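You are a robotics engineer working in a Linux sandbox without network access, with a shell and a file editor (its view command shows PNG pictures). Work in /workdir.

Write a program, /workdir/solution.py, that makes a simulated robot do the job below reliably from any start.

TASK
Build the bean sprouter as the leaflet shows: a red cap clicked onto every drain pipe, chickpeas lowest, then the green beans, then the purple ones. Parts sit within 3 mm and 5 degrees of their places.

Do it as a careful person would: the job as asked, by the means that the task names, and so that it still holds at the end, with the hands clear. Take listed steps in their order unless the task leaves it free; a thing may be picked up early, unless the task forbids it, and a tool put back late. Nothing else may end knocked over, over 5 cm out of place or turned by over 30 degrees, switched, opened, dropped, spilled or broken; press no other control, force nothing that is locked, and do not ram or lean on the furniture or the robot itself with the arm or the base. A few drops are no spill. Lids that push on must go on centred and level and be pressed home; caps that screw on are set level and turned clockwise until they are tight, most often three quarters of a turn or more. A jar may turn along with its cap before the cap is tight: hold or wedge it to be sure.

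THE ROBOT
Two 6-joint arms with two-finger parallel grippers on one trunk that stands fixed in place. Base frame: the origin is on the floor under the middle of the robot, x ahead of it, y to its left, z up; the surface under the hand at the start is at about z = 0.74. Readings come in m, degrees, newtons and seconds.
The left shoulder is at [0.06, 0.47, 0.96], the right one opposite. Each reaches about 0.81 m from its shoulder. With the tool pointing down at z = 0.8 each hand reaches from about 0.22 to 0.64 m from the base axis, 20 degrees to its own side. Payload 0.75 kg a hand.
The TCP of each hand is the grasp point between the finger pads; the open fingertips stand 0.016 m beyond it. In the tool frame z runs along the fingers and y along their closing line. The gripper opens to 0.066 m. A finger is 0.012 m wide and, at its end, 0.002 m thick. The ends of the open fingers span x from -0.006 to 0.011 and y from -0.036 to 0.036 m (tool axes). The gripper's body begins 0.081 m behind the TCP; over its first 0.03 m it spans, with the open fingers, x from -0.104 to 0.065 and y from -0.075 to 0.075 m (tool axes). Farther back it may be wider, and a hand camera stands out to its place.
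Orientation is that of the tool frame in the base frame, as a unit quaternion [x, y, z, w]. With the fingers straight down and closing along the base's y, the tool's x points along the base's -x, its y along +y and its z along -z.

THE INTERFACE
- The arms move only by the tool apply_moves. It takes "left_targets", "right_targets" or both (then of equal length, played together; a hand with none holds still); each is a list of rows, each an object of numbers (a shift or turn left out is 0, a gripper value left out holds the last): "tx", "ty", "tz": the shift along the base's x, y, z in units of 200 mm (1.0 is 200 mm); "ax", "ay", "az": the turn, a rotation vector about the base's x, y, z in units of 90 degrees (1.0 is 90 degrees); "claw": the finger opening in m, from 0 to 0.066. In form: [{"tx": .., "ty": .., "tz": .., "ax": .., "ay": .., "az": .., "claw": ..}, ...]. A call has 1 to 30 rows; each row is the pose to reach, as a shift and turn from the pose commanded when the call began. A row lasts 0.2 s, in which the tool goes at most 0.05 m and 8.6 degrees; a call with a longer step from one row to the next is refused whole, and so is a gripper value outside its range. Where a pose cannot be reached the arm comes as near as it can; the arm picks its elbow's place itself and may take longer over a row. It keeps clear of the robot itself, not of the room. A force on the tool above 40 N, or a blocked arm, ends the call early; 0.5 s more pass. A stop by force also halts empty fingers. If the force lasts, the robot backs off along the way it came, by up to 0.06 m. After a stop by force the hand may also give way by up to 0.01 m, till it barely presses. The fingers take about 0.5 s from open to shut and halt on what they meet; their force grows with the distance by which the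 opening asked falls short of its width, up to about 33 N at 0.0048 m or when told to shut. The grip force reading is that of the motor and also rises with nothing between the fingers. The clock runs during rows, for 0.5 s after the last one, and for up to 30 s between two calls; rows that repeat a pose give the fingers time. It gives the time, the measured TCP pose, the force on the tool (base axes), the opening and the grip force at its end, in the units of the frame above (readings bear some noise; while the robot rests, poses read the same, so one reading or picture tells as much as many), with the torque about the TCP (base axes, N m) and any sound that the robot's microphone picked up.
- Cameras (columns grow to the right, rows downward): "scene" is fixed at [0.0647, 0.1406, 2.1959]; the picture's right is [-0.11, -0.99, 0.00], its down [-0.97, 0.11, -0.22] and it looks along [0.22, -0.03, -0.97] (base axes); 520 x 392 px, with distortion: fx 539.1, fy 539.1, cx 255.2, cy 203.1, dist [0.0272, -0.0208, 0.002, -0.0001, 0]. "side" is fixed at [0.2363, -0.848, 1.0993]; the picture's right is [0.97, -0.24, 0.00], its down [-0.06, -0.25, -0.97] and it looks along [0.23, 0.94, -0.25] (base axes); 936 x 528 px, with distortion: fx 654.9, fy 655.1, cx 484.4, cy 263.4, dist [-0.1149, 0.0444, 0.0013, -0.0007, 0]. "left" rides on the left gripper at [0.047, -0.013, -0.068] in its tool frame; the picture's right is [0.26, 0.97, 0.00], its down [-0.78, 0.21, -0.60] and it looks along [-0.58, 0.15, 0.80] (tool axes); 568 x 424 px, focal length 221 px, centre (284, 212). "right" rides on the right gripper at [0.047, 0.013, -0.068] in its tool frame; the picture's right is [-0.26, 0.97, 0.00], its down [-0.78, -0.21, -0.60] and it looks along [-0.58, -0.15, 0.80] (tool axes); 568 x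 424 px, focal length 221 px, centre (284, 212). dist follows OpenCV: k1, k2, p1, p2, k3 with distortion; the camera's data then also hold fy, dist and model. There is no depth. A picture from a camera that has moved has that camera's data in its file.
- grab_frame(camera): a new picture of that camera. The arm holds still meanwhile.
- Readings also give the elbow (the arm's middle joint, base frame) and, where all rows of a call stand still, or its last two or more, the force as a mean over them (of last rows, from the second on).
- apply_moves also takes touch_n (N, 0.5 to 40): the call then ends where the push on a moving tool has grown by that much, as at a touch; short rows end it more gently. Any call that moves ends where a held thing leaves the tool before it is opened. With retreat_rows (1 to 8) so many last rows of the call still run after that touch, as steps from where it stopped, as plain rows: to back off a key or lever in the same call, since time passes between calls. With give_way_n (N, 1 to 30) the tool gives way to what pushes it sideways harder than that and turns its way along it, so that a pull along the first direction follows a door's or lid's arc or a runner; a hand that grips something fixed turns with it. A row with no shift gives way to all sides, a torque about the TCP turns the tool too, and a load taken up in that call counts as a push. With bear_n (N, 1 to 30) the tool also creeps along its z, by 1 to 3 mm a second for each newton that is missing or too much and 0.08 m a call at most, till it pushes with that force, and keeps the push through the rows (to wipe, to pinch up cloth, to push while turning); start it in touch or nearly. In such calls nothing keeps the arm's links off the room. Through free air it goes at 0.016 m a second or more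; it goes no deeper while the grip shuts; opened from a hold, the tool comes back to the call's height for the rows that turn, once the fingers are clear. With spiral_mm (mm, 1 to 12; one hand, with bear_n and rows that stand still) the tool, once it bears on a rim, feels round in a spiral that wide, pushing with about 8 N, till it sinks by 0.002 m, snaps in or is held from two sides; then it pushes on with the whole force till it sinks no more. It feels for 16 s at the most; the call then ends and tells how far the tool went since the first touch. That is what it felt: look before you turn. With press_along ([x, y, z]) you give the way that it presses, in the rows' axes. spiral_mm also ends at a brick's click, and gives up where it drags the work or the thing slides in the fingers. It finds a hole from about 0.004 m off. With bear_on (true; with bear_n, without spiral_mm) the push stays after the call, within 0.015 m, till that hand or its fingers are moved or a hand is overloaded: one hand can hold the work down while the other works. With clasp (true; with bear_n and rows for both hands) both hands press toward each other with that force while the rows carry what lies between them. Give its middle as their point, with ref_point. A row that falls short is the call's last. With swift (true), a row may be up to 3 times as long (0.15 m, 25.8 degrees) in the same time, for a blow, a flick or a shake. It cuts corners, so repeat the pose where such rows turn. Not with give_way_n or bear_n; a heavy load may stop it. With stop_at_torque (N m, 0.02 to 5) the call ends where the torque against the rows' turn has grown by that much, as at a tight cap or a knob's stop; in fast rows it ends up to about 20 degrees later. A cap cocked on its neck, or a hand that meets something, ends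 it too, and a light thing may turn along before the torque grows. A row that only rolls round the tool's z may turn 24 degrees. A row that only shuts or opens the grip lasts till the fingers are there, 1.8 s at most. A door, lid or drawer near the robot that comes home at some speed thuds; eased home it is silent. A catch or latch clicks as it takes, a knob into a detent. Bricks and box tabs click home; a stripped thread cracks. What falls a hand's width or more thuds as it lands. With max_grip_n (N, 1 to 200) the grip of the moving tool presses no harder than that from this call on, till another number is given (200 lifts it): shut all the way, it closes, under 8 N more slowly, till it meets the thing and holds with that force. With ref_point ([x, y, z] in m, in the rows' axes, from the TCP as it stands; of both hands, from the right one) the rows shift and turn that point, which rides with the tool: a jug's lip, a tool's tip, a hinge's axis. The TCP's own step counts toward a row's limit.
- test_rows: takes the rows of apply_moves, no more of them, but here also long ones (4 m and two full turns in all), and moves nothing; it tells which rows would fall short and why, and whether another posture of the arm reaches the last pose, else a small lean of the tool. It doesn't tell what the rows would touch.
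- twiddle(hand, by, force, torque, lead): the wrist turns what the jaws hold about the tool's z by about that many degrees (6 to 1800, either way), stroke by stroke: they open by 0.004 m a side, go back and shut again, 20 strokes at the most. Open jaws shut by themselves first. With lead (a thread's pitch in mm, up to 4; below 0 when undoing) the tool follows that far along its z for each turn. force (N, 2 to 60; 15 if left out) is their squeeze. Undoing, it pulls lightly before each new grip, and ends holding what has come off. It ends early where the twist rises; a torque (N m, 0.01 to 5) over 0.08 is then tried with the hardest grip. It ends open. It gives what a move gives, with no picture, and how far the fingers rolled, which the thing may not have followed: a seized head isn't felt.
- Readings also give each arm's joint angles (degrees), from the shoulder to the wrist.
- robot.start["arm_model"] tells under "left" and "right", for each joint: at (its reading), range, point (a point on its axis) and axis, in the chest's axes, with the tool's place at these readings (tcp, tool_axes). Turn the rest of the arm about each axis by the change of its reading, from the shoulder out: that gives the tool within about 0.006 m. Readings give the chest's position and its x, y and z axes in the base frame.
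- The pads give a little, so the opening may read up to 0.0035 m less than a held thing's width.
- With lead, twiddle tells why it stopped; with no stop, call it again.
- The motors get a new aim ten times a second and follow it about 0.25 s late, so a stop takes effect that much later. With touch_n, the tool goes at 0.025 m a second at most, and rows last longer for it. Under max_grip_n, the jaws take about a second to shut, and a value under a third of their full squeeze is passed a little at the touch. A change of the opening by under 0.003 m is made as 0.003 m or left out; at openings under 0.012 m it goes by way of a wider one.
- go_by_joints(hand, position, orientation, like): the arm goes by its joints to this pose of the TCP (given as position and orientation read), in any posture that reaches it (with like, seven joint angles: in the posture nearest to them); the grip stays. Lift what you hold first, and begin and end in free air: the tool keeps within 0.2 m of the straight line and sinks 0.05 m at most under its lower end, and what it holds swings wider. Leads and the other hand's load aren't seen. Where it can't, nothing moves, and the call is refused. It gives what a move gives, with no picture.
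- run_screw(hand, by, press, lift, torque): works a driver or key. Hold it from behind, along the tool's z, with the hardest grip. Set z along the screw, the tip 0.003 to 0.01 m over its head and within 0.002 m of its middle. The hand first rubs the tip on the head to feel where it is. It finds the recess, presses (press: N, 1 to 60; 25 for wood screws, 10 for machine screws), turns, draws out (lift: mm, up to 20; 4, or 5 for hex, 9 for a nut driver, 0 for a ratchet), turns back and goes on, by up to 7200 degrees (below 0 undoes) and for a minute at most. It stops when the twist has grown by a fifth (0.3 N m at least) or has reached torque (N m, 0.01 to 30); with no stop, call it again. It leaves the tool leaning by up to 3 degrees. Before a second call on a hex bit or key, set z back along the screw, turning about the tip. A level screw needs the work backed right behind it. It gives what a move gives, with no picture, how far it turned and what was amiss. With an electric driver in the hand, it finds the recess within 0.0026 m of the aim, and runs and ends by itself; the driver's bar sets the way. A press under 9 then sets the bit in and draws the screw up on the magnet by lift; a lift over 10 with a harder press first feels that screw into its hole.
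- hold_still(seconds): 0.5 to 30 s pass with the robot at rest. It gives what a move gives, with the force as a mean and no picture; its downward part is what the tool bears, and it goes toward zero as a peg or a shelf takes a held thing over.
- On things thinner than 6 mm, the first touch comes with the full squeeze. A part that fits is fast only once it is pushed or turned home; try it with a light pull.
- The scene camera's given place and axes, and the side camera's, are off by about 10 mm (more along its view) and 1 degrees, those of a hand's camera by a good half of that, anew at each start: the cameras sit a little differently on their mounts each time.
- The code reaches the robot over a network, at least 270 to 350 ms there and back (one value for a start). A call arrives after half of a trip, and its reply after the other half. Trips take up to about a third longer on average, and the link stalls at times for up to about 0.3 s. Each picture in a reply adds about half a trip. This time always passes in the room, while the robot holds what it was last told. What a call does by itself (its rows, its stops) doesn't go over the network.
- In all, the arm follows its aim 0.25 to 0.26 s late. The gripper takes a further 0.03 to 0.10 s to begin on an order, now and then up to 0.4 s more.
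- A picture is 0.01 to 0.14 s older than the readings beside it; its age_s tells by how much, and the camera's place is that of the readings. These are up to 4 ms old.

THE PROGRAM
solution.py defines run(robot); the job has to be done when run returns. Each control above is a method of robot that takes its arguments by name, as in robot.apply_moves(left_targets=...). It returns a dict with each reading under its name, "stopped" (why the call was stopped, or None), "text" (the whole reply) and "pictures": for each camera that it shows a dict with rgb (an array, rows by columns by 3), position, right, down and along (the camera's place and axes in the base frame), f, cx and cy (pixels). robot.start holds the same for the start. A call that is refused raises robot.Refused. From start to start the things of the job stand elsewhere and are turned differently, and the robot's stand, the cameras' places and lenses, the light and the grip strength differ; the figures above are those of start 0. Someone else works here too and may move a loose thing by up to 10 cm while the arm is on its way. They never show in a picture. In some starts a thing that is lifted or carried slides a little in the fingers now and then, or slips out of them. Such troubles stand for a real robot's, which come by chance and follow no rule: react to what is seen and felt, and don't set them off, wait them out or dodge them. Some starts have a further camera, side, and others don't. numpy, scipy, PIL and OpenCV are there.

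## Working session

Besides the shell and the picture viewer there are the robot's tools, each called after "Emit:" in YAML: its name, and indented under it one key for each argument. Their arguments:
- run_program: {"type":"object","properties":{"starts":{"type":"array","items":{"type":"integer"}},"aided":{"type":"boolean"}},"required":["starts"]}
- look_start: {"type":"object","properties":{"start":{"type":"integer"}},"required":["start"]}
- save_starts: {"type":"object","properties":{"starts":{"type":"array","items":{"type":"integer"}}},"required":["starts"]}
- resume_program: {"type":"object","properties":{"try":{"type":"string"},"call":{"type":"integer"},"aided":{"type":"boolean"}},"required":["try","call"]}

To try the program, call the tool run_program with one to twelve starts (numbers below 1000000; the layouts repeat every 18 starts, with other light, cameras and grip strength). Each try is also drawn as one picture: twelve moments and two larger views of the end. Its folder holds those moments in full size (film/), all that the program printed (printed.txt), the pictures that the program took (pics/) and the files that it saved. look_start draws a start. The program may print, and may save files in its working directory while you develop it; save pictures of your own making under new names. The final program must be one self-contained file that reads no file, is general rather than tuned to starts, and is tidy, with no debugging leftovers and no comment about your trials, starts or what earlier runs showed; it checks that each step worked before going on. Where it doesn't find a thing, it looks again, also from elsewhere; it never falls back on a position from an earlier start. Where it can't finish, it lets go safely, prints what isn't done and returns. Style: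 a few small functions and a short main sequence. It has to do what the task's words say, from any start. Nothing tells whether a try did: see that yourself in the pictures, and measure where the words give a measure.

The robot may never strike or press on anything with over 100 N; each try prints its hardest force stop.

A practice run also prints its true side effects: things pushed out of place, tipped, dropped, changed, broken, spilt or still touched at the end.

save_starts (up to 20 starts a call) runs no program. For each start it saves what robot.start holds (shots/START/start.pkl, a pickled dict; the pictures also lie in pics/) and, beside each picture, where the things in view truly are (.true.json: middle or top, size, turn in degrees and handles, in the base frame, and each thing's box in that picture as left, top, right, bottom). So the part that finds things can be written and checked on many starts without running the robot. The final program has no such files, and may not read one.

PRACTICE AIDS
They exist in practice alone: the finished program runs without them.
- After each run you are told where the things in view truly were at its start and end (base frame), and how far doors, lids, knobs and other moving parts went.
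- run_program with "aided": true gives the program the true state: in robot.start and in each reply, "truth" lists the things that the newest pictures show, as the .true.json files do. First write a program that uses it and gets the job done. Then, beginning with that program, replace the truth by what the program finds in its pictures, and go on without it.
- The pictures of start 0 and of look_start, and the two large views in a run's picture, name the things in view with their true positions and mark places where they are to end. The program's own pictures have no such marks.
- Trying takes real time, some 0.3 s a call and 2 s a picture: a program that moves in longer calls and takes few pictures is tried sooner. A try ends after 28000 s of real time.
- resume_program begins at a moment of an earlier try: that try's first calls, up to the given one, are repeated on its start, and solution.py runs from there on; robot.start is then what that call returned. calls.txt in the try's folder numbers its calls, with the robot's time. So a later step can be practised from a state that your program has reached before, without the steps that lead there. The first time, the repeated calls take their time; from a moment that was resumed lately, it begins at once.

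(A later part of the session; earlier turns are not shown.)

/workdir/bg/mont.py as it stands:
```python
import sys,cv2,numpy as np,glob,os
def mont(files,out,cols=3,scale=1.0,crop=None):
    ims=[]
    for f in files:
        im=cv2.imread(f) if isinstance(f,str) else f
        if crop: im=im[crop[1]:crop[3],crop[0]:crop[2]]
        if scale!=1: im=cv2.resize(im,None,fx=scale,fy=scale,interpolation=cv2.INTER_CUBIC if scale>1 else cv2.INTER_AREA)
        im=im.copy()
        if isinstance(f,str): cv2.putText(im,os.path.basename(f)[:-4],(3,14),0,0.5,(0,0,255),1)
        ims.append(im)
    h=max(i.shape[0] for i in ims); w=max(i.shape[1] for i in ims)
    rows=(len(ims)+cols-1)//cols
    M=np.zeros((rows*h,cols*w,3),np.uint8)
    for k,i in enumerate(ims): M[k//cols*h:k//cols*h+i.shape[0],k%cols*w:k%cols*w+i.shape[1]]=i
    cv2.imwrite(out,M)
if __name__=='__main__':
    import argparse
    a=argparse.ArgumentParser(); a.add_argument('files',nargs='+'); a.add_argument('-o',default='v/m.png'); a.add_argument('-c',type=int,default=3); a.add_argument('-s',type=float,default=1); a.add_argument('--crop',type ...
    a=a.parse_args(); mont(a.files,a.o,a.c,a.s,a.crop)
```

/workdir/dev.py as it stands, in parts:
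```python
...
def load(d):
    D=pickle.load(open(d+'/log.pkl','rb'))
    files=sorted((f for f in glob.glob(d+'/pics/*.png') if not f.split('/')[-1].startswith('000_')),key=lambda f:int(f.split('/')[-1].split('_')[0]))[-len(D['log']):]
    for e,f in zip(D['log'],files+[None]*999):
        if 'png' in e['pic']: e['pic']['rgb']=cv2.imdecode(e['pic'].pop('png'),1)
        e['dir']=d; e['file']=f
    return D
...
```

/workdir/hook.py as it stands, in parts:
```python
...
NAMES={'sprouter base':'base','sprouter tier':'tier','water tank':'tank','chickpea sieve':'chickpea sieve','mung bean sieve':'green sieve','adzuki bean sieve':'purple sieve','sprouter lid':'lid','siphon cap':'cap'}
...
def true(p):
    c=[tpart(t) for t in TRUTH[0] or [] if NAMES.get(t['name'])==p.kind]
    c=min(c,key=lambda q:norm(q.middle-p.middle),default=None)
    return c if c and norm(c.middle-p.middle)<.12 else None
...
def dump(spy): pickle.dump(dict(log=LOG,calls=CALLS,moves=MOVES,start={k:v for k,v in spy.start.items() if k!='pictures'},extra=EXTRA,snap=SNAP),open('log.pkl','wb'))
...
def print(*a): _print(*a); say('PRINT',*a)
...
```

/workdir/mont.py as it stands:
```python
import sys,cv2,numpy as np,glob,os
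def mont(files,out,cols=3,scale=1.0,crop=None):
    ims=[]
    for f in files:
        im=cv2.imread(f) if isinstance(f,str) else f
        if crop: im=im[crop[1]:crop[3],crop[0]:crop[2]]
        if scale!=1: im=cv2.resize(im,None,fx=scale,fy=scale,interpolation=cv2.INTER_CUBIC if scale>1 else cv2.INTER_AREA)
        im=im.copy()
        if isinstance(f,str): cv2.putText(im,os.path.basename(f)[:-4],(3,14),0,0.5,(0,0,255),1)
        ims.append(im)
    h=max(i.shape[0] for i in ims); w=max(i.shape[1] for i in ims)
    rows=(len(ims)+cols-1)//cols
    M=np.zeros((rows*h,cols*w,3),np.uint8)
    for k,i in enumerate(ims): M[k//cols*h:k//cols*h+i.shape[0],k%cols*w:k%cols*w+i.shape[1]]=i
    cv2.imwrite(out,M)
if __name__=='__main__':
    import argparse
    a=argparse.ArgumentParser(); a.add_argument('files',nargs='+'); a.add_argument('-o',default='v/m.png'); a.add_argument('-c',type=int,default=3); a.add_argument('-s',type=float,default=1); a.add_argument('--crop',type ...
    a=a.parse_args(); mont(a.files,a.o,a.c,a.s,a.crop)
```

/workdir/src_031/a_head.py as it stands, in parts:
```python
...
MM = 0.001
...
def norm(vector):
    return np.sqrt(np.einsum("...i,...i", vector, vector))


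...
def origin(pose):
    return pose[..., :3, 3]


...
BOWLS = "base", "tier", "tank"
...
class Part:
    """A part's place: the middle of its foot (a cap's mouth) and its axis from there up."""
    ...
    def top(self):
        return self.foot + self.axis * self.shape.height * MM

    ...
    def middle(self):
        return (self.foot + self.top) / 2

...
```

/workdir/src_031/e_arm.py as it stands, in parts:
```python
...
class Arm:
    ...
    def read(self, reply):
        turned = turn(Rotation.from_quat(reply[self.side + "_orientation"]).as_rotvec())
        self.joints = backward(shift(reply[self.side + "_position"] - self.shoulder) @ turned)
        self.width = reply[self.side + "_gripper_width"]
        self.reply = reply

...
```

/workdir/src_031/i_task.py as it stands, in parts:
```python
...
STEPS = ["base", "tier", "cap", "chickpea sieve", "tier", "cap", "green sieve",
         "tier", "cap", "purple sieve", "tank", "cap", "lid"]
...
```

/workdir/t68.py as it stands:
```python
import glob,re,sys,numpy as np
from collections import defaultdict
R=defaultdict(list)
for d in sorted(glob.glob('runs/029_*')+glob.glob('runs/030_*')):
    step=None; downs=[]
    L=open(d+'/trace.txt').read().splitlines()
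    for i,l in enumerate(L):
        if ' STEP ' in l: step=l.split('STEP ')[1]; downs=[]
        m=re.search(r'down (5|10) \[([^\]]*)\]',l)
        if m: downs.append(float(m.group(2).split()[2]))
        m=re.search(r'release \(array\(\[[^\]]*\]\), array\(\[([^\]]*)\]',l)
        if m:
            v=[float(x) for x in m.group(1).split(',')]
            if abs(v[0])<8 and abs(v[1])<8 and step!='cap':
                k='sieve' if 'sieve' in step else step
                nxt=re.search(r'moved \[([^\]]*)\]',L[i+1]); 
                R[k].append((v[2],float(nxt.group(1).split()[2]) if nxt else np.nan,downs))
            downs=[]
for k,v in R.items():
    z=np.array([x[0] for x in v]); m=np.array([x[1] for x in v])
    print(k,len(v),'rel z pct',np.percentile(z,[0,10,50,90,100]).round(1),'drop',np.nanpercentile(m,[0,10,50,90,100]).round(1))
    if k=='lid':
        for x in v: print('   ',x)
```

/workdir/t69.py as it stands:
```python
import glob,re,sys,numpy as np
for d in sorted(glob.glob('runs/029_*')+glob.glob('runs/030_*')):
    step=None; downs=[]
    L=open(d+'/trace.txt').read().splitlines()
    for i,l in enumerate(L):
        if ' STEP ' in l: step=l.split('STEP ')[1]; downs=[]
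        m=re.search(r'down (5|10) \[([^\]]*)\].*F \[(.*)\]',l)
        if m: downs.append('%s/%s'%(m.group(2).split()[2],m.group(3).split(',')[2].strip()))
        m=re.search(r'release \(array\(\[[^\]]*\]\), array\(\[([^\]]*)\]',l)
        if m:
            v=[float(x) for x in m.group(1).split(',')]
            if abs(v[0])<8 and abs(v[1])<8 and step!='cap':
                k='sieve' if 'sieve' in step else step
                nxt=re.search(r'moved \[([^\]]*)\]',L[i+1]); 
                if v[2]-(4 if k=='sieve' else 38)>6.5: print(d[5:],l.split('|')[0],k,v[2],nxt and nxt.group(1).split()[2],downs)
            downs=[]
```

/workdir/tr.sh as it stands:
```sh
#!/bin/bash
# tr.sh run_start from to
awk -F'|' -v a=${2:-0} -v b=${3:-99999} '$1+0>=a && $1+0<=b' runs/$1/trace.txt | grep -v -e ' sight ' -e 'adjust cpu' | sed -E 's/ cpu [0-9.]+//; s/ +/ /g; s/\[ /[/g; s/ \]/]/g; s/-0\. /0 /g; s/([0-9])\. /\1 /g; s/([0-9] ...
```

```bash
cd /workdir; for s in 140 143 149; do echo == $s; n=$(grep -n "no room" runs/031_start$s/trace.txt | head -1 | cut -d: -f2 | cut -d'|' -f1); ./tr.sh 031_start$s $((n-40)) $((n+14)) 210; done
```

```text
== 140
355 refit right True green sieve [332 -16 834] lean 0.0 q 0.74 err [-4.6 2.4 -0.9] tilt 0 moved [0.6 0.2 -1.9] TRUE rel [-1 0 4] tilt 0
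355 DONE green sieve real 1831
355 STEP tier
360 refit left True tier [433 255 773] lean 0.4 q 0.62 err [-4.8 1.6 -0.6] tilt 0 moved [-1.9 -0.4 -0.6] 
360 plan tier 0.22 left tilt 0
362 refit left True tier [332 -15 840] lean 0.3 q 0.62 err [-6.4 3 0.9] tilt 0 moved [-1.3 -0.5 0.9] TRUE rel [0 0 0] tilt 0
362 stack moved [-1.1 -0.4 0]
362 sway [-0.9 -2.4] true [1 -1]
364 refit left True tier [433 254 773] lean 0.3 q 0.61 err [-5.3 1.2 -0.6] tilt 0 moved [-0.4 -0.4 0] 
365 settle 0 [-0.6 0.6 -0.8] [0.3 0.4 0]
366 settle 0 [0.8 -0.1 -0.2] [0.1 0 0.1]
367 grip 0.00 2.40
369 held tier [430 255 832] lean 0.5 q 0.55 err [-5.5 1 -1.1] tilt 0 shift [2.4 -0.4 0.5] [-0.2 -0.1 0] w 2.40
372 held tier [332 -17 919] lean 0.4 q 0.57 err [-6.4 2.2 0.7] tilt 0 shift [0.6 0.2 0.1] [0.6 0.2 0] w 2.40
372 stack moved [0 -0.8 0]
372 line tilt 0 True tier [332 -16 839] lean 0.2 q 0.53 err [-6.2 2.3 -0] tilt 0 moved [0 -0.8 -0] TRUE rel [0 -1 79] tilt 0 est [-0.1 -1.2 79.7]
373 settle 1 [-1.2 0.4 0.4] [0 0.1 -0.1]
375 down 5 [-0.1 -0.3 2.6] [-0.3 0 0.1] F [-0.1, -0.5, -1.4]
377 down 5 [-0.1 -1 2.3] [-0.4 -0.2 -0.2] F [1.4, -1.8, -0.5]
378 grip 16.20 16.40
379 release (([332.2, -15.1, 858.6]), ([0.5, 0.8, 41.6]), 'F', [1.4, -1.8, -0.5])
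381 refit left True tier [333 -15 878] lean 0.1 q 0.62 err [-5.9 2.3 1] tilt 0 moved [0.8 0.3 -2.6] TRUE rel [1 -1 38] tilt 0
381 DONE tier real 2005
381 STEP cap
386 refit right True cap [256 -350 749] lean 90.0 q 0.99 err [-5.7 1 0.2] tilt 89 moved [0.8 6.9 9.2] 
386 plan cap 7.00 None None
386 plan cap 1.14 right tilt 10
388 refit right True cap [256 -351 749] lean 90.1 q 0.99 err [-6.1 0.4 0.2] tilt 89 moved [-0.6 -0.5 0] 
389 settle 0 [1.4 0.7 0.5] [0.2 -0.1 -0.2]
391 settle 1 [-0.1 -0.6 -0.6] [-0.4 0.2 -0.2]
392 grip 0.00 23.10
394 held cap [255 -352 812] lean 86.2 q 0.93 err [-6.1 0.9 2.6] tilt 89 shift [0.3 -1.2 -1.9] [0.5 0.1 -4] w 23.10
394 PRINT Trouble with the cap: no room to set the cap down.
396 !! apply_moves None ['heard: thud, thud, thud']
400 refit left True cap [519 375 749] lean 90.0 q 0.98 err [-4.8 1.4 -0.1] tilt 90 moved [-0.8 12.5 8.9] 
400 plan cap 2.46 left tilt 20
400 plan cap 7.00 None None
402 refit left True cap [520 375 749] lean 90.1 q 0.96 err [-3.7 0.9 -0.1] tilt 90 moved [1 -0.5 0.1] 
403 settle 0 [0.7 0 -0.7] [0.1 0 0.2]
404 settle 0 [0 -0.1 2.1] [-0.1 -0.1 -0.1]
405 grip 0.00 16.90
407 held cap [521 374 808] lean 92.0 q 0.76 err [-3.7 1.3 -2] tilt 90 shift [-1 0.6 1] [-0.6 0.6 1.8] w 16.90
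== 143
85 refit right True base [333 42 762] lean 0.5 q 0.69 err [2.5 0.2 0.5] tilt 0 moved [0.3 -2.1 -1] 
85 DONE base real 367
85 STEP tier
91 refit left True tier [547 258 773] lean 0.7 q 0.59 err [1.2 3.8 -0.5] tilt 0 moved [-0.6 -2.2 -0.5] 
91 plan tier 0.25 left tilt 1
93 refit left True base [332 43 763] lean 0.2 q 0.75 err [2.2 1.1 1.4] tilt 0 moved [-0.4 -1.5 0.9] TRUE rel [0 0 0] tilt 0
93 stack moved [-0.3 -1.4 0]
93 sway [0 0] true [0 0]
95 refit left True tier [547 257 773] lean 0.2 q 0.66 err [1 3.4 -0.7] tilt 0 moved [0 -0.4 -0.2] 
96 settle 0 [-0.5 0.4 1.1] [0.1 0 0.1]
97 settle 0 [0.1 0.5 1.2] [0.1 0 -0.1]
98 grip 0.00 1.40
100 held tier [545 259 831] lean 0.7 q 0.60 err [1 2.9 -1.2] tilt 1 shift [0.7 0.7 0.4] [0 -0.4 0] w 1.40
103 held tier [331 45 843] lean 0.5 q 0.55 err [2.4 1.7 -0.3] tilt 0 shift [0.5 -0.1 0.4] [0.7 0.2 0] w 1.40
103 stack moved [0 0.2 0]
103 line tilt 0 True base [332 43 763] lean 0.2 q 0.52 err [2.2 1.4 0.9] tilt 0 moved [0 0.2 0.4] TRUE rel [-1 1 81.5] tilt 0 est [-0.5 1.2 80.3]
104 settle 1 [-0.6 0.9 -1.1] [0.1 -0.2 0]
106 down 5 [0.7 -1.6 0.9] [-0.2 -0.1 0.1] F [1.3, -2.0, 0.4]
108 down 5 [0.9 -0.7 0.4] [-0.1 -0.2 0.1] F [-1.5, 1.3, -1.0]
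109 grip 16.20 16.50
110 release (([333.5, 42.6, 779.6]), ([1.2, -0.8, 39.6]), 'F', [-1.5, 1.3, -1.0])
112 refit left True tier [334 43 803] lean 0.5 q 0.61 err [1.9 2.2 1.5] tilt 0 moved [0.3 0.6 1] TRUE rel [1 1 39.5] tilt 0
112 DONE tier real 477
112 STEP cap
117 refit right True cap [265 -61 749] lean 90.0 q 0.96 err [3.5 0.1 -0.1] tilt 90 moved [-9.2 5.3 8.9] 
117 plan cap 5.54 right tilt 20
117 plan cap 1.57 right tilt 0
119 refit right True cap [266 -61 749] lean 90.0 q 0.98 err [3.9 0.4 -0.1] tilt 90 moved [0.5 0.3 0] 
120 settle 0 [-0.2 0.5 -0.7] [-0.1 0.1 0]
121 settle 0 [0.3 0.1 1.3] [0.2 -0.1 0]
122 grip 0.00 23.20
124 held cap [265 -61 811] lean 77.5 q 0.68 err [3 1.8 0.7] tilt 90 shift [0.1 0.2 -0.5] [6.5 1.7 -12.4] w 23.20
124 PRINT Trouble with the cap: no room to set the cap down.
126 !! apply_moves None ['heard: thud, thud, thud']
130 refit left True cap [296 239 761] lean 90.0 q 0.91 err [1.4 1.8 -0.1] tilt 89 moved [10.9 -3.3 8.9] 
130 plan cap 5.50 left tilt 28
130 plan cap 0.82 left tilt 10
132 refit left True cap [296 239 761] lean 90.1 q 1.00 err [1.3 2.4 0.1] tilt 89 moved [-0.2 0.5 0.1] 
133 settle 0 [0.3 -0.8 -0.6] [0.1 0 0.2]
134 settle 0 [-0.1 -0.4 1.2] [-0.3 -0.1 0]
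135 grip 0.00 23.20
137 held cap [295 238 821] lean 89.5 q 0.82 err [2.1 1.4 0.5] tilt 90 shift [0.4 0.5 -0.8] [0.7 0 -0.7] w 23.20
== 149
323 refit left True tier [397 166 775] lean 0.1 q 0.62 err [0.2 -5.2 1.3] tilt 0 moved [2.2 -1.6 1.3] 
323 plan tier 0.94 left tilt 20
326 refit left True tier [321 -127 840] lean 0.1 q 0.54 err [-5.1 -3.8 0.7] tilt 0 moved [0.3 1.6 0.7] TRUE rel [0 0 0] tilt 0
326 stack moved [0.3 1.5 0]
326 sway [-0.9 1.5] true [0 1]
329 refit left True tier [397 165 775] lean 0.2 q 0.63 err [0.4 -5.7 0.8] tilt 0 moved [0.2 -0.5 -0.5] 
330 settle 0 [-1.1 0.7 0.6] [0.2 0 0.1]
331 settle 0 [-0.3 -1.1 1.5] [-0.1 0 0.3]
332 grip 0.00 2.30
334 held tier [397 162 835] lean 0.7 q 0.58 err [0.8 -6.9 1.1] tilt 1 shift [1.7 -0.9 -1.6] [-0.2 0.6 0.1] w 2.30
337 held tier [320 -127 918] lean 2.2 q 0.60 err [-5.4 -3.3 0.7] tilt 2 shift [-0.6 0 -0.2] [2.2 0.6 -0.8] w 2.10
337 stack moved [-0.3 0.6 0]
337 line tilt 20 True tier [321 -126 839] lean 0.1 q 0.53 err [-5.4 -3.3 -0.1] tilt 0 moved [-0.3 0.6 -0.1] TRUE rel [-1 -1 78] tilt 2 est [-0.4 -1.6 78.9]
339 settle 2 [-0.2 -0.2 1.5] [-0.1 0.1 -0.2]
341 down 5 [0.5 -0.8 2.3] [-0.4 -0.1 0] F [0.7, -0.5, -0.7]
342 grip 16.20 16.10
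343 release (([321.1, -127.3, 856.6]), ([0.6, -1 , 39.6]), 'F', [0.7, -0.5, -0.7])
346 refit left True tier [321 -127 878] lean 0.5 q 0.58 err [-4.6 -3.4 0.6] tilt 0 moved [0.4 -0.2 -1] TRUE rel [-1 0 38] tilt 0
346 DONE tier real 1710
346 STEP cap
351 refit left True cap [308 253 749] lean 90.0 q 0.89 err [2.3 -4.4 -0] tilt 89 moved [14.3 -3.9 9] 
351 plan cap 7.00 None None
351 plan cap 4.82 left tilt 20
353 refit left True cap [310 253 749] lean 90.0 q 0.99 err [3.5 -4.3 0.2] tilt 89 moved [1.2 0.1 0.2] 
354 settle 0 [-1.3 -0.3 -1.4] [0.2 0.1 -0.1]
357 settle 2 [-0.2 -0.4 -0.1] [-0.1 -0.1 -0.1]
358 grip 0.00 16.70
360 held cap [305 256 813] lean 18.0 q 0.49 err [3 -1.6 1.4] tilt 0 shift [-0.7 6 -4.7] [32.7 -66.4 -46] w 16.70
360 PRINT Trouble with the cap: no room to set the cap down.
364 held cap [300 55 786] lean 16.3 q 0.90 err [-2 -2.3 1.3] tilt 5 shift [-0.3 0.2 0.1] [0.1 -0.2 0.1] w 16.70
366 !! apply_moves stopped in row 4 (left hand): the held thing left the tool; the commanded pose is now the measured one []
372 refit left True cap [302 34 761] lean 90.2 q 0.98 err [-1.4 -4.2 0.1] tilt 89 moved [1.9 12.1 9.1] 
372 plan cap 7.00 None None
372 plan cap 1.49 left tilt 0
374 refit left True cap [302 34 761] lean 90.0 q 0.89 err [-1.4 -4.3 -0] tilt 89 moved [0.1 -0.1 -0.1] 
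```

```bash
cd /workdir; ./tr.sh 031_start140 400 560 190 | grep -v -E "settle|grip |plan" | head -90
```

```text
400 refit left True cap [519 375 749] lean 90.0 q 0.98 err [-4.8 1.4 -0.1] tilt 90 moved [-0.8 12.5 8.9] 
402 refit left True cap [520 375 749] lean 90.1 q 0.96 err [-3.7 0.9 -0.1] tilt 90 moved [1 -0.5 0.1] 
407 held cap [521 374 808] lean 92.0 q 0.76 err [-3.7 1.3 -2] tilt 90 shift [-1 0.6 1] [-0.6 0.6 1.8] w 16.90
411 held cap [406 330 787] lean 15.2 q 0.73 err [-3.2 2.4 -1.3] tilt 16 shift [-0.3 0 -0.3] [0.4 -1.8 -1.2] w 16.10
413 down [0.1 -0.3 0.9] [-0.1 -0.2 0.1] False
415 release (([406.8, 332.5, 755.9]), ([75 , 348.3, -99.1]), 'F', [-0.8, 0.8, -1.7])
417 refit left True cap [406 334 764] lean 0.0 q 0.98 err [-5.2 2.1 0.1] tilt 0 moved [-1 1.6 -3.8] 
419 refit left True tier [333 -15 878] lean 0.3 q 0.64 err [-5.9 2.3 1.1] tilt 0 moved [1.3 1.1 1.1] TRUE rel [0 0 0] tilt 0
419 stack moved [1.4 1.2 0]
419 sway [0.6 -2] true [2 0]
421 refit left True cap [407 334 764] lean 0.0 q 1.00 err [-3.8 1.9 0.1] tilt 0 moved [1.3 -0.2 -0] 
427 held cap [408 334 825] lean 0.7 q 0.98 err [-3.3 1.9 -0.5] tilt 0 shift [-0.6 0.4 0.3] [0.3 0.6 0.1] w 17.00
431 held cap [333 -14 902] lean 0.3 q 0.92 err [-5.3 1.7 1.4] tilt 1 shift [0.1 -0.1 -0.2] [-0.1 0.3 -0] w 17.00
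431 stack moved [0.5 -1.2 0]
431 line tilt 10 True tier [334 -16 878] lean 0.4 q 0.70 err [-5.5 1.3 1.3] tilt 0 moved [0.5 -1.2 1.3] TRUE rel [-1 1 34] tilt 1 est [-0.7 1.4 34.1]
433 down [-0.4 0.6 0.6] [0.1 0 -0.1] False
435 !! apply_moves None ['heard: snap']
435 press 2 [-1.1 0.2 2.3] [0 -0.1 -0.2] True 17.00
437 down 5 [-0.3 -1.4 5] [-0.5 -0.3 -0.2] F [-0.1, -2.2, 0.2]
439 down 5 [-0.2 0.5 2.1] [0 0 -0] F [-2.1, 4.3, -1.6]
441 release (([333 , -13.7, 862.1]), ([-0.6, 2.1, 7.1]), 'F', [-2.1, 4.3, -1.6])
441 DONE cap real 2372
441 STEP purple sieve
446 refit right True purple sieve [397 -209 766] lean 0.1 q 0.64 err [-5.9 1.5 -0.3] tilt 0 moved [-0.4 3 -0.3] 
448 refit right True tier [333 -13 877] lean 0.1 q 0.56 err [-5.5 2.2 -0] tilt 0 moved [-1.2 3 -0] TRUE rel [0 0 0] tilt 0
448 stack moved [-1.1 3 0]
448 sway [-0.1 -0.2] true [1 2]
450 refit right True purple sieve [397 -209 766] lean 0.3 q 0.63 err [-5.7 1.6 -0.3] tilt 0 moved [0.2 0.1 -0] 
456 held purple sieve [397 -209 826] lean 0.3 q 0.72 err [-5.4 0.7 1.3] tilt 0 shift [0.5 0 -1.5] [-0.3 -0.3 0] w 27.10
459 held purple sieve [332 -12 905] lean 0.8 q 0.77 err [-5 1.8 -0.4] tilt 0 shift [0.2 0 0.1] [0.8 0.3 0] w 27.10
459 stack moved [0 -0.3 0]
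459 line tilt 0 True tier [333 -13 877] lean 0.1 q 0.58 err [-5.5 1.9 -0.2] tilt 0 moved [0 -0.3 -0.2] TRUE rel [-1 1 36] tilt 0 est [-0.4 1 35.8]
462 down 5 [0.2 2 1.2] [0.2 -0.1 0.2] F [-0.2, 2.1, -1.0]
464 down 5 [0.3 0.5 2] [0 -0.1 0.2] F [0.4, 0.2, -0.3]
468 down 10 [0.9 1.2 2.6] [0.2 -0.3 -0.1] F [1.6, 2.3, -0.1]
470 release (([333.7, -11.6, 862.6]), ([1.2, 1.5, 7.6]), 'F', [1.6, 2.3, -0.1])
472 refit right True purple sieve [334 -11 872] lean 0.7 q 0.72 err [-4.9 2.8 -0.8] tilt 0 moved [0.5 0.4 -4.4] TRUE rel [1 1 4] tilt 0
472 DONE purple sieve real 2725
472 STEP tank
477 refit left True tank [406 139 774] lean 0.6 q 0.70 err [-5.6 1.2 0.1] tilt 0 moved [-3.8 1.7 0.1] 
479 refit left True tier [332 -12 878] lean 0.3 q 0.61 err [-5.7 3.1 1] tilt 0 moved [-0.3 1.1 1] TRUE rel [0 0 0] tilt 0
479 stack moved [-0.1 1.1 0]
479 sway [-0.3 0.6] true [1 2]
481 refit left True tank [407 139 774] lean 0.4 q 0.69 err [-5.4 1.4 -0.3] tilt 0 moved [0.2 0.2 -0.4] 
486 held tank [405 140 832] lean 0.5 q 0.55 err [-5.4 1.3 -0.2] tilt 0 shift [1.7 -0.3 0.7] [0 0.1 -0] w 1.40
489 held tank [332 -12 954] lean 0.6 q 0.51 err [-5.2 1.9 -1.1] tilt 0 shift [-0.5 -0.4 1.2] [0.4 0.7 0] w 1.40
489 line tilt 0 True tier [332 -12 877] lean 0.0 q 0.00 err [-5.6 3 0] tilt 0 moved [0 0 0] TRUE rel [-1 1 78] tilt 0 est [-0.5 -0.4 76.9]
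492 down 5 [0.5 -0.3 0.1] [-0.1 0.1 0.3] F [1.6, -1.8, -0.5]
494 release (([333.1, -12.3, 892.2]), ([0.7, -0.4, 37.2]), 'F', [1.6, -1.8, -0.5])
496 refit left True tank [333 -11 915] lean 0.3 q 0.65 err [-5.9 3.1 0.4] tilt 0 moved [0 1.6 1.2] TRUE rel [1 0 38] tilt 0
496 DONE tank real 2882
496 STEP cap
511 PRINT Trouble with the cap: no cap is to be found.
527 PRINT Trouble with the cap: no cap is to be found.
531 refit right False cap [332 -12 909] lean 0.0 q 0.00 err [-5.6 2 38] tilt 0 moved [0 0 0] TRUE rel [-1 0 -34] tilt 0
533 refit right False cap [332 -12 909] lean 0.0 q 0.00 err [-5.6 2 38] tilt 0 moved [0 0 0] TRUE rel [-1 0 -34] tilt 0
535 refit right True tank [334 -11 915] lean 0.2 q 0.69 err [-4.9 3.3 -0.1] tilt 0 moved [1.7 1.2 -0.1] TRUE rel [0 0 0] tilt 0
535 stack moved [1.7 1.4 0]
535 sway [1.5 1.9] true [2 3]
549 PRINT Trouble with the cap: no cap is to be found.
553 refit right False cap [334 -11 909] lean 0.0 q 0.00 err [-3.9 3.4 38] tilt 0 moved [0 0 0] TRUE rel [-1 0 -34] tilt 0
556 refit right False cap [334 -11 909] lean 0.0 q 0.00 err [-3.9 3.4 38] tilt 0 moved [0 0 0] TRUE rel [-1 0 -34] tilt 0
558 refit right True tank [334 -10 915] lean 0.0 q 0.70 err [-5.5 3.6 0.4] tilt 0 moved [-0.6 0.2 0.4] TRUE rel [0 0 0] tilt 0
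558 stack moved [-0.6 0.3 0]
558 sway [0.9 2.2] true [2 3]
```

```bash
cd /workdir; cat judge.py; python3 judge.py 031 2>&1 | tail -14; sed -i 's/029_/031_/; s/030_/032_/' t68.py t69.py; python3 t68.py | head -4; python3 t69.py
```

```text
"""judge.py < text of 'truly, at the end' lines"""
import re,sys,numpy as np
Zs={'sprouter base':[762],'sprouter tier':[801,839,877],'water tank':[915],'sprouter lid':[949],'siphon cap':[795,833,871,909],'chickpea sieve':[797],'mung bean sieve':[835],'adzuki bean sieve':[873]}
for l in sys.stdin:
    P=[(n.strip(),np.array(eval(c))*1000) for n,c in re.findall(r'([a-z ]+) middle (\[[^]]*\])',l) if n.strip() in Zs]
    if not P: continue
    b=[p for n,p in P if n=='sprouter base'][0]
    ok=all(len(z:=sorted(p[2] for n,p in P if n==k))==len(v) and np.abs(np.subtract(z,v)).max()<1.5 for k,v in Zs.items())
    print(l[:4],'heights ok' if ok else 'BAD','worst off axis %.1f'%max(np.hypot(*(p-b)[:2]) for n,p in P))
tier 38 rel z pct [38.  38.6 39.8 41.4 42.2] drop [-3.9 -2.4 -0.6  0.9  1.7]
sieve 36 rel z pct [ 4.1  4.8  5.7  7.2 10. ] drop [-4.5 -3.3 -2.2 -1.   0. ]
tank 12 rel z pct [37.2 37.4 39.4 41.1 41.3] drop [-3.3 -2.8 -0.8  0.4  1.2]
lid 10 rel z pct [39.  39.1 39.7 41.9 42.3] drop [-4.1 -3.  -2.4 -1.7 -0.9]
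```

```bash
cd /workdir; cat > t70.py <<'E'
exec(open('dev.py').read())
import re
rows=[]
for d in sorted(glob.glob('runs/030_*')+glob.glob('runs/031_*')):
    D=pickle.load(open(d+'/log.pkl','rb'))
    snaps={n:pickle.loads(s) for n,s in D['snap'].items()}
    def base_at(n):
        c=[(abs(e['n']-n),np.array(t['centre'])) for e in D['log'] for t in e['truth'] or [] if t['name']=='sprouter base']
        return min(c,key=lambda x:x[0])[1]
    ns=[n for n in sorted(snaps) if snaps[n]['stack']]
    b0=base_at(ns[0]+8); bend=base_at(9999)
    out=[]
    for e in D['log']:
        if e.get('ok') and e['tag'].startswith('sight_stack') or e.get('ok') and e['fit']['kind']=='base' and e['n']>ns[0]-8:
            TRUTH[0]=e['truth']; p=Part(**e['fit']); t=true(p)
            if t: out.append((e['cam'][0],round(p.middle[2]*1000),(p.top-t.top)[:2]/MM,e['n']))
    A=[(snaps[n]['sway'][0]-base_at(n))[:2]/MM for n in ns if snaps[n]['tag']=='mount']
    rows.append((d,out,A,(bend-b0)[:2]/MM))
    lv=sorted(set(int((z-750)//38) for _,z,_,_ in out))
    print(d[5:],'slide',(bend-b0)[:2]/MM,'anchor err',A[0],A[-1],'levels',*[np.mean([e for _,z,e,_ in out if (z-750)//38==l],0) for l in lv])
pickle.dump(rows,open('v/rows.pkl','wb'))
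E
python3 t70.py | sed 's/  */ /g; s/\[ /[/g'
```

```text
030_start115 slide [1. 1.] anchor err [1.2 -3.1] [0.7 -4. ] levels [1.4 -3.4] [1.9 -1.8] [1.4 -2.3] [1.6 -1.7] [1.7 -1.5]
030_start127 slide [-1. 0.] anchor err [-1.8 2. ] [-0.2 0.9] levels [-0.9 2.2] [-1.1 1.6] [-0.6 1.5] [-1.5 0.8] [-0.7 1.4]
030_start128 slide [-1. 1.] anchor err [-4.2 0.4] [-3.6 1.3] levels [-3.5 0.3] [-3.8 -0. ] [-3.5 0. ] [-4.3 0.5] [-2.8 -0.5]
030_start129 slide [-1. 0.] anchor err [4.6 -0.3] [5.6 -0.3] levels [5. -0.8] [5.7 0.4] [5.8 0.6] [6.3 0.4] [5.4 0.2]
030_start130 slide [0. 1.] anchor err [1.2 -1.9] [1.2 -2.5] levels [1.5 -2.6] [1.3 -2.3] [1.8 -2.2] [1.5 -2.5] [1.8 -2.5]
030_start131 slide [-2. 3.] anchor err [-4.9 -0.5] [-3.5 -2. ] levels [-5. 0.3] [-5. -1.1] [-5. -0.6] [-4.5 0.1] [-4.5 -0.3]
030_start132 slide [1. 0.] anchor err [-10.5 -0.6] [-11.6 -0.6] levels [-9.9 -0.1] [-11.4 -0.6] [-10.2 -0.4] [-10.4 -0.3] [-10.9 0.5]
030_start133 slide [0. 3.] anchor err [-3.6 -4. ] [-3. -4.6] levels [-3.6 -4.4] [-3.6 -4.2] [-3.4 -4.2] [-3.9 -3.8] [-3.3 -3.6]
030_start136 slide [-1. 0.] anchor err [-2. 0.9] [-0.1 1.2] levels [-2.5 0.9] [0.2 2.3] [0.2 1.5] [0.5 1.5] [0.2 1.6]
030_start137 slide [-1. -2.] anchor err [-5. -1.6] [-4. 0.4] levels [-5.8 -2.3] [-4.8 -0.8] [-4. -1.] [-4.4 -0.6] [-4.6 -0.3]
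030_start138 slide [0. 0.] anchor err [-2.6 -0.7] [-2.6 -0.3] levels [-2.7 -0.5] [-2.3 0.1] [-2.3 -0.2] [-2.7 -0.3] [-2.3 -0.3]
030_start139 slide [2. 0.] anchor err [2.8 -1.8] [2. -0.8] levels [2.9 -2.3] [2.1 -1.9] [2.3 -1.7] [2.1 -1.9] [1.7 -1.2]
031_start131 slide [0. 0.] anchor err [-5. -2.3] [-5. -2.3] levels [-5. -0.1] [-5. -1.5] [-4.8 -2.1] [-4.3 -0.7] [-4.8 -0.5]
031_start133 slide [0. 0.] anchor err [-3.9 -4.5] [-3. -4.] levels [-3.4 -5.2] [-4.1 -4.1] [-4. -3.9] [-3. -4.] [-3.4 -3.1]
031_start140 slide [-1. -3.] anchor err [-5.9 1. ] [-4.4 4.4] levels [-5.6 1.6] [-5.8 2.3] [-5.4 3.2] [-5.6 2.6] [-5.2 3.5]
031_start141 slide [1. 1.] anchor err [-2.2 1.4] [-2.9 1. ] levels [-1.7 0.8] [-2.6 1.3] [-2.3 1.5] [-1.8 1.3] [-3.1 2.1]
031_start142 slide [-1. 3.] anchor err [-1.1 0.2] [-1.2 1.1] levels [-1.5 -0.2] [-1.9 -0. ] [-1.5 -0.1] [-2. 0.6] [-2.1 0.3]
031_start143 slide [1. -3.] anchor err [2.3 1.2] [2.3 3.3] levels [2.6 1. ] [2.6 1.9] [2.7 2.8] [2.1 3.6] [3.2 3.6]
031_start144 slide [-1. -4.] anchor err [6.9 6.6] [6.5 7.1] levels [6.4 6.9] [7. 8.3] [6.7 7.1] [6.9 8.3] [6.3 7.9]
031_start145 slide [1. 2.] anchor err [0.8 -2.5] [1.1 -2.1] levels [0.7 -2.4] [0.3 -1.8] [0.9 -2.5] [0.6 -2.4] [1.9 -2.1]
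031_start146 slide [0. 1.] anchor err [3. -3.8] [2.1 -3.5] levels [3. -3.2] [1.9 -3.5] [1.2 -3.1] [1.4 -3.5] [2.1 -2.8]
031_start147 slide [0. 2.] anchor err [5.3 1.2] [5.4 0.1] levels [5.1 1.2] [5.5 1. ] [5.9 1.8] [6.6 2. ] [6.3 1.4]
031_start148 slide [1. -3.] anchor err [-1.4 2.6] [-1.4 4.6] levels [-2.3 2.4] [-1.7 2.7] [-2.1 2.7] [-1.8 2.2] [-1.5 3.4]
031_start149 slide [-1. 1.] anchor err [-5.1 -3.6] [-4.2 -4.3] levels [-4.6 -3.7] [-4.7 -4. ] [-4.7 -4.3] [-4.3 -4.4] [-4.7 -4.7]
```

```bash
cd /workdir; cat > t71.py <<'E'
exec(open('dev.py').read())
for d in sys.argv[1:]:
    D=pickle.load(open('runs/'+d+'/log.pkl','rb'))
    snaps={n:pickle.loads(s) for n,s in D['snap'].items()}
    ns=[n for n in sorted(snaps) if snaps[n]['stack'] and snaps[n]['tag']!='mount']+[9999]
    print(d); known={}; b0=None
    for a,b in zip(ns,ns[1:]):
        # truth between the step's start and its mount
        m=min([n for n in snaps if a<n<b and snaps[n]['tag']=='mount']+[b]); ax=snaps[a]['stack'][0]['foot']
        for e in D['log']:
            if a<=e['n']<=m:
                for t in e['truth'] or []:
                    c=np.array(t['centre'])*1000
                    if t['name'] in NAMES and NAMES[t['name']]!='cap' and norm((c-ax*1000)[:2])<25 and c[2]<1000*snaps[a]['stack'][-1]['foot'][2]+30 or t['name']=='sprouter base': known[(NAMES[t['name']][:4],int(round(c[2]/4))*4)]=c[:2]
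        base=[v for k,v in known.items() if k[0]=='base'][-1]; b0=base if b0 is None else b0
        print('  before %-8s'%snaps[a]['tag'][:8],'base',base-b0,'sway',snaps[m if m in snaps else a]['sway'][1][:2]/MM,*['%s%s'%(k[0][:2],v-base) for k,v in sorted(known.items(),key=lambda kv:kv[0][1]) if k[0]!='base'])
E
python3 t71.py 031_start144 031_start140 030_start115 030_start138 | sed 's/  */ /g; s/\[ /[/g; s/\.\]/]/g; s/\. / /g'
```

```text
031_start144
 before tier base [0 0] sway [0 0]
 before cap base [1 1] sway [0.6 1.1] ti[0 0]
 before chickpea base [1 1] sway [-0.7 0.4] ti[-1 -1]
 before tier base [1 -1] sway [-0.4 -1.2] ch[0 -1] ti[0 -1]
 before cap base [0 0] sway [-0.8 0.4] ch[-1 1] ti[0 0] ti[0 0]
 before green si base [0 0] sway [-0.6 2.5] ch[-1 0] ti[0 -1] ti[-1 -1]
 before tier base [-1 -4] sway [-1 -2.4] ch[0 0] ti[0 0] gr[0 1] ti[0 0]
 before cap base [-1 -4] sway [0.7 3.7] ch[-1 2] ti[0 1] gr[-1 4] ti[-1 2] ti[0 2]
 before purple s base [-1 -4] sway [-0.4 0.6] ch[-1 1] ti[0 1] gr[-1 1] ti[0 0] ti[0 0]
 before tank base [-1 -4] sway [-2.1 -3.3] ch[-2 0] ti[-1 -1] gr[-2 0] ti[-1 -2] pu[-1 -1] ti[-1 -2]
 before cap base [-1 -4] sway [-1.3 -0.4] ch[-2 0] ti[-1 -1] gr[-2 0] ti[-1 -1] pu[0 1] ti[-1 1] ta[0 1]
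 before lid base [-1 -4] sway [1.8 3 ] ch[-2 0] ti[-1 -1] gr[-1 0] ti[-1 -1] pu[1 1] ti[0 0] ta[1 0]
031_start140
 before tier base [0 0] sway [0 -0]
 before cap base [-1 2] sway [-0.8 1.1] ti[1 -1]
 before chickpea base [0 1] sway [1.3 0.1] ti[1 -1]
 before tier base [0 1] sway [-0.7 1.1] ch[1 1] ti[0 0]
 before cap base [1 0] sway [-0.3 -1.1] ch[0 0] ti[-1 -1] ti[-1 -2]
 before green si base [0 0] sway [1.5 0.2] ch[1 0] ti[1 -1] ti[1 -1]
 before tier base [-1 -3] sway [-0.9 -2.4] ch[1 0] ti[0 -1] gr[0 -1] ti[1 -1]
 before cap base [-1 -3] sway [0.6 -2 ] ch[1 0] ti[1 0] gr[0 1] ti[1 1] ti[2 0]
 before purple s base [-1 -3] sway [-0.1 -0.2] ch[1 1] ti[1 0] gr[0 1] ti[1 2] ti[1 2]
 before tank base [-1 -3] sway [-0.3 0.6] ch[1 2] ti[1 1] gr[0 2] ti[1 2] pu[2 3] ti[1 2]
 before cap base [-1 -3] sway [-0.3 0.6] ch[0 2] ti[0 1] gr[0 3] ti[0 3] pu[2 5] ti[1 3] ta[2 3]
030_start115
 before tier base [0 0] sway [0 0]
 before cap base [0 0] sway [0.8 1 ] ti[0 -1]
 before chickpea base [0 0] sway [0.2 0.3] ti[-1 -1]
 before tier base [-1 -1] sway [-0 -0.5] ch[0 1] ti[0 0]
 before cap base [-2 0] sway [0 -0.8] ch[1 1] ti[1 0] ti[2 -1]
 before green si base [-2 0] sway [1.6 1.8] ch[1 1] ti[1 0] ti[3 0]
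 before tier base [2 1] sway [2.6 0.4] ch[1 0] ti[0 -1] gr[2 -1] ti[1 -1]
 before cap base [2 1] sway [0.2 1.2] ch[1 1] ti[1 0] gr[1 0] ti[0 -1] ti[-1 -1]
 before purple s base [2 1] sway [1.1 0.5] ch[1 0] ti[1 -1] gr[1 -2] ti[0 -2] ti[-1 -3]
 before tank base [1 1] sway [0.4 -0.7] ch[0 -1] ti[0 -2] gr[0 -2] ti[-1 -2] pu[-1 -2] ti[-1 -2]
 before cap base [1 1] sway [0.9 1.3] ch[0 -1] ti[0 -2] gr[0 -2] ti[-1 -2] pu[-1 -1] ti[-1 -1] ta[0 -2]
 before lid base [1 1] sway [-0 0.1] ch[0 -1] ti[0 -2] gr[0 -2] ti[-1 -2] pu[0 -3] ti[-1 -4] ta[-1 -3]
030_start138
 before tier base [0 0] sway [0 -0]
 before cap base [0 0] sway [0.1 1.2] ti[0 0]
 before chickpea base [-1 2] sway [0 1.3] ti[0 -1]
 before tier base [0 1] sway [-1.2 0.1] ch[-1 -1] ti[-1 -1]
 before cap base [0 0] sway [1.1 -0.9] ch[0 0] ti[1 0] ti[1 -1]
 before green si base [0 0] sway [0.3 -0.7] ch[0 0] ti[1 0] ti[0 -1]
 before tier base [0 0] sway [-0.7 -0.3] ch[-1 0] ti[0 0] gr[-1 0] ti[-1 0]
 before cap base [0 0] sway [-1 -0.2] ch[-1 0] ti[-1 0] gr[-1 1] ti[-1 1] ti[0 0]
 before purple s base [0 0] sway [0.9 2.4] ch[-1 1] ti[-1 1] gr[0 2] ti[0 2] ti[0 2]
 before tank base [0 0] sway [-2.1 0.9] ch[-1 1] ti[-1 1] gr[-1 1] ti[-1 1] pu[-2 1] ti[-2 1]
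 before cap base [0 0] sway [-0.3 1 ] ch[-1 1] ti[-1 1] gr[-1 0] ti[-1 1] pu[-1 0] ti[-1 0] ta[0 1]
 before lid base [0 0] sway [-0.1 -0.1] ch[-1 1] ti[-1 1] gr[-1 0] ti[-1 1] pu[-1 0] ti[-1 0] ta[-1 0]
```

```bash
cd /workdir; cat > t72.py <<'E'
exec(open('dev.py').read())
data=[]
for d in sorted(glob.glob('runs/029_*')+glob.glob('runs/030_*')+glob.glob('runs/031_*')):
    D=pickle.load(open(d+'/log.pkl','rb'))
    snaps={n:pickle.loads(s) for n,s in D['snap'].items()}
    ns=[n for n in sorted(snaps) if snaps[n]['stack'] and snaps[n]['tag']!='mount']+[9999]
    if len(ns)<12: continue
    seq=[]; 
    for a,b in zip(ns,ns[1:]):
        es=[e for e in D['log'] if a<e['n']<b and e.get('ok') and e['tag'].startswith('sight_stack')]
        if not es: break
        e=es[0]; TRUTH[0]=e['truth']; p=Part(**e['fit']); t=true(p)
        bs=[np.array(u['centre']) for f in D['log'] if a<=f['n']<=e['n'] for u in f['truth'] or [] if u['name']=='sprouter base']
        if t is None or not bs: seq.append(None); continue
        seq.append((p.top[:2]/MM,t.top[:2]/MM,bs[-1][:2]/MM,e['cam']))
    data.append((d,snaps[ns[0]]['stack'][0]['foot'][:2]/MM,seq))
pickle.dump(data,open('v/sw.pkl','wb'))
for k in range(12):
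    S=[(s[k],s[k-1] if k else None) for _,_,s in data if len(s)>k and s[k]]
    sway=np.array([x[1]-x[2] for x,_ in S]); sl=np.array([x[2]-y[2] for x,y in S if y] or [[0,0]]); dn=np.array([(x[0]-x[1])-(y[0]-y[1]) for x,y in S if y] or [[0,0]])
    print('after %-15s'%STEPS[k],len(S),'true sway rms',np.sqrt((sway**2).mean(0)),'max %.1f'%norm(sway).max(),'slide rms',np.sqrt((sl**2).mean(0)),'meas diff',np.sqrt((dn**2).mean(0)))
E
python3 t72.py
```

```text
after base            33 true sway rms [0. 0.] max 0.0 slide rms [0. 0.] meas diff [0. 0.]
after tier            33 true sway rms [0.6 0.9] max 2.2 slide rms [0.7 1.6] meas diff [0.8 1. ]
after cap             33 true sway rms [0.6 0.7] max 1.4 slide rms [0.7 1.1] meas diff [0.8 0.8]
after chickpea sieve  33 true sway rms [0.7 0.8] max 2.2 slide rms [0.9 1.2] meas diff [0.9 0.9]
after tier            33 true sway rms [1.2 1.1] max 2.8 slide rms [0.4 0.7] meas diff [0.9 0.6]
after cap             33 true sway rms [1.3 1. ] max 3.6 slide rms [0.3 0.4] meas diff [0.9 1. ]
after green sieve     33 true sway rms [0.6 0.8] max 2.2 slide rms [0.9 1.3] meas diff [0.9 1.2]
after tier            33 true sway rms [0.9 1. ] max 2.2 slide rms [0. 0.] meas diff [0.8 1.2]
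after cap             33 true sway rms [1.1 1.5] max 3.2 slide rms [0.2 0.2] meas diff [0.8 0.9]
after purple sieve    33 true sway rms [1.2 1.4] max 3.2 slide rms [0.2 0. ] meas diff [1.  1.3]
after tank            33 true sway rms [1.2 1.4] max 3.6 slide rms [0.2 0.2] meas diff [0.8 1.2]
after cap             30 true sway rms [1.  1.5] max 3.2 slide rms [0. 0.] meas diff [0.9 1. ]
```

```bash
cd /workdir; cat > t73.py <<'E'
exec(open('dev.py').read())
R=[]
for d in sorted(glob.glob('runs/029_*')+glob.glob('runs/030_*')+glob.glob('runs/031_*')):
    D=pickle.load(open(d+'/log.pkl','rb'))
    snaps={n:pickle.loads(s) for n,s in D['snap'].items()}
    ns=[n for n in sorted(snaps) if snaps[n]['stack'] and snaps[n]['tag']!='mount']+[9999]
    if len(ns)<12: continue
    ax=snaps[ns[0]]['stack'][0]['foot']
    for e in D['log']:
        if e['n']>ns[0] and 'fit' in e and (e.get('ok') or e['tag'].endswith('line_up')) and e['fit']['quality']>.4:
            TRUTH[0]=e['truth']; p=Part(**e['fit']); t=true(p)
            if t and norm((p.foot-ax)[:2])<.02 and p.kind!='cap' and t.quality<2 and norm(p.middle-t.middle)<.02:
                ref=(p.top-t.top) if p.kind in BOWLS else (p.middle-t.middle)
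                R.append(dict(run=d,arm=e['cam'],tag=e['tag'].split('/')[0],kind=p.kind,z=p.middle[2],err=ref/MM,merr=(p.middle-t.middle)/MM,step=int(np.searchsorted(ns,e['n'])),eye=origin(e['pose'])-p.top,tool=e['tool'],joints=e['joints']))
pickle.dump(R,open('v/looks.pkl','wb'))
E
python3 t73.py; cat > t74.py <<'E'
import pickle,numpy as np
np.set_printoptions(precision=2,suppress=True,linewidth=200)
R=pickle.load(open('v/looks.pkl','rb'))
runs=sorted({r['run'] for r in R})
for r in R: r['e']=r['err'][:2]
for d in runs:
    m=np.mean([r['e'] for r in R if r['run']==d and r['tag']!='line_up'],0)
    for r in R:
        if r['run']==d: r['c']=r['e']-m
rms=lambda v:np.sqrt((np.array(v)**2).mean(0))
for tag in sorted({r['tag'] for r in R}):
    for k in sorted({r['kind'] for r in R}):
        v=[r['c'] for r in R if r['tag']==tag and r['kind']==k]
        if len(v)>5: print(tag,k,len(v),rms(v),np.mean(v,0))
diff=[]
for d in runs:
    a=[np.mean([r['c'] for r in R if r['run']==d and r['arm']==s and r['tag']!='line_up'],0) for s in('left','right')]
    diff.append(a[0]-a[1])
    for r in R:
        if r['run']==d: r['w']=r['c']-a[r['arm']=='right']
print('left-right rms',rms(diff),'mean',np.mean(diff,0))
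print('within arm',rms([r['w'] for r in R if r['tag']!='line_up']))
V=[r for r in R if r['tag']!='line_up']
for s in('left','right'):
    A=np.array([[1,(r['z']-.85)*10,*r['eye'][:2]*10] for r in V if r['arm']==s]); b=np.array([r['c'] for r in V if r['arm']==s]); x=np.linalg.lstsq(A,b,rcond=None)[0]; print(s,x.T,rms(b),rms(b-A@x),'eye',A[:,2:].mean(0),A[:,2:].std(0))
sl=[]
for d in runs:
  for s in('left','right'):
    v=[r for r in V if r['run']==d and r['arm']==s]
    A=np.array([[1,(r['z']-.85)*10] for r in v]); b=np.array([r['c'] for r in v]); x=np.linalg.lstsq(A,b,rcond=None)[0]; sl.append((x[1],np.sqrt(((b-A@x)**2).sum(0)/(len(v)-2))))
print('slope per 100mm rms',rms([s[0] for s in sl]),'resid',rms([s[1] for s in sl]))
E
python3 t74.py
```

```text
line_up base 38 [0.71 0.61] [ 0.01 -0.05]
line_up tank 30 [0.52 0.57] [-0.01  0.06]
line_up tier 265 [0.63 0.67] [-0.05 -0.18]
locate chickpea sieve 33 [0.59 0.63] [0.12 0.14]
locate green sieve 33 [0.61 0.75] [0.2  0.35]
locate lid 30 [0.71 0.77] [0.19 0.46]
locate purple sieve 33 [0.67 0.71] [0.25 0.51]
locate tank 33 [0.69 0.76] [-0.06 -0.28]
locate tier 105 [0.82 0.76] [-0.19 -0.32]
sight_stack base 40 [0.62 0.69] [-0.04 -0.25]
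sight_stack tank 79 [0.61 0.74] [0.1  0.23]
sight_stack tier 319 [0.64 0.69] [-0.04 -0.05]
left-right rms [0.79 0.95] mean [-0.2  -0.59]
within arm [0.56 0.55]
left [[-0.08  0.04  0.05 -0.02]
 [-0.27  0.    0.28  0.08]] [0.72 0.73] [0.71 0.66] eye [-0.15  0.31] [0.36 0.25]
right [[ 0.11  0.15  0.01  0.09]
 [ 0.26  0.27  0.26 -0.1 ]] [0.64 0.71] [0.63 0.64] eye [-0.12 -0.27] [0.3  0.31]
slope per 100mm rms [0.55 0.67] resid [0.53 0.52]
```

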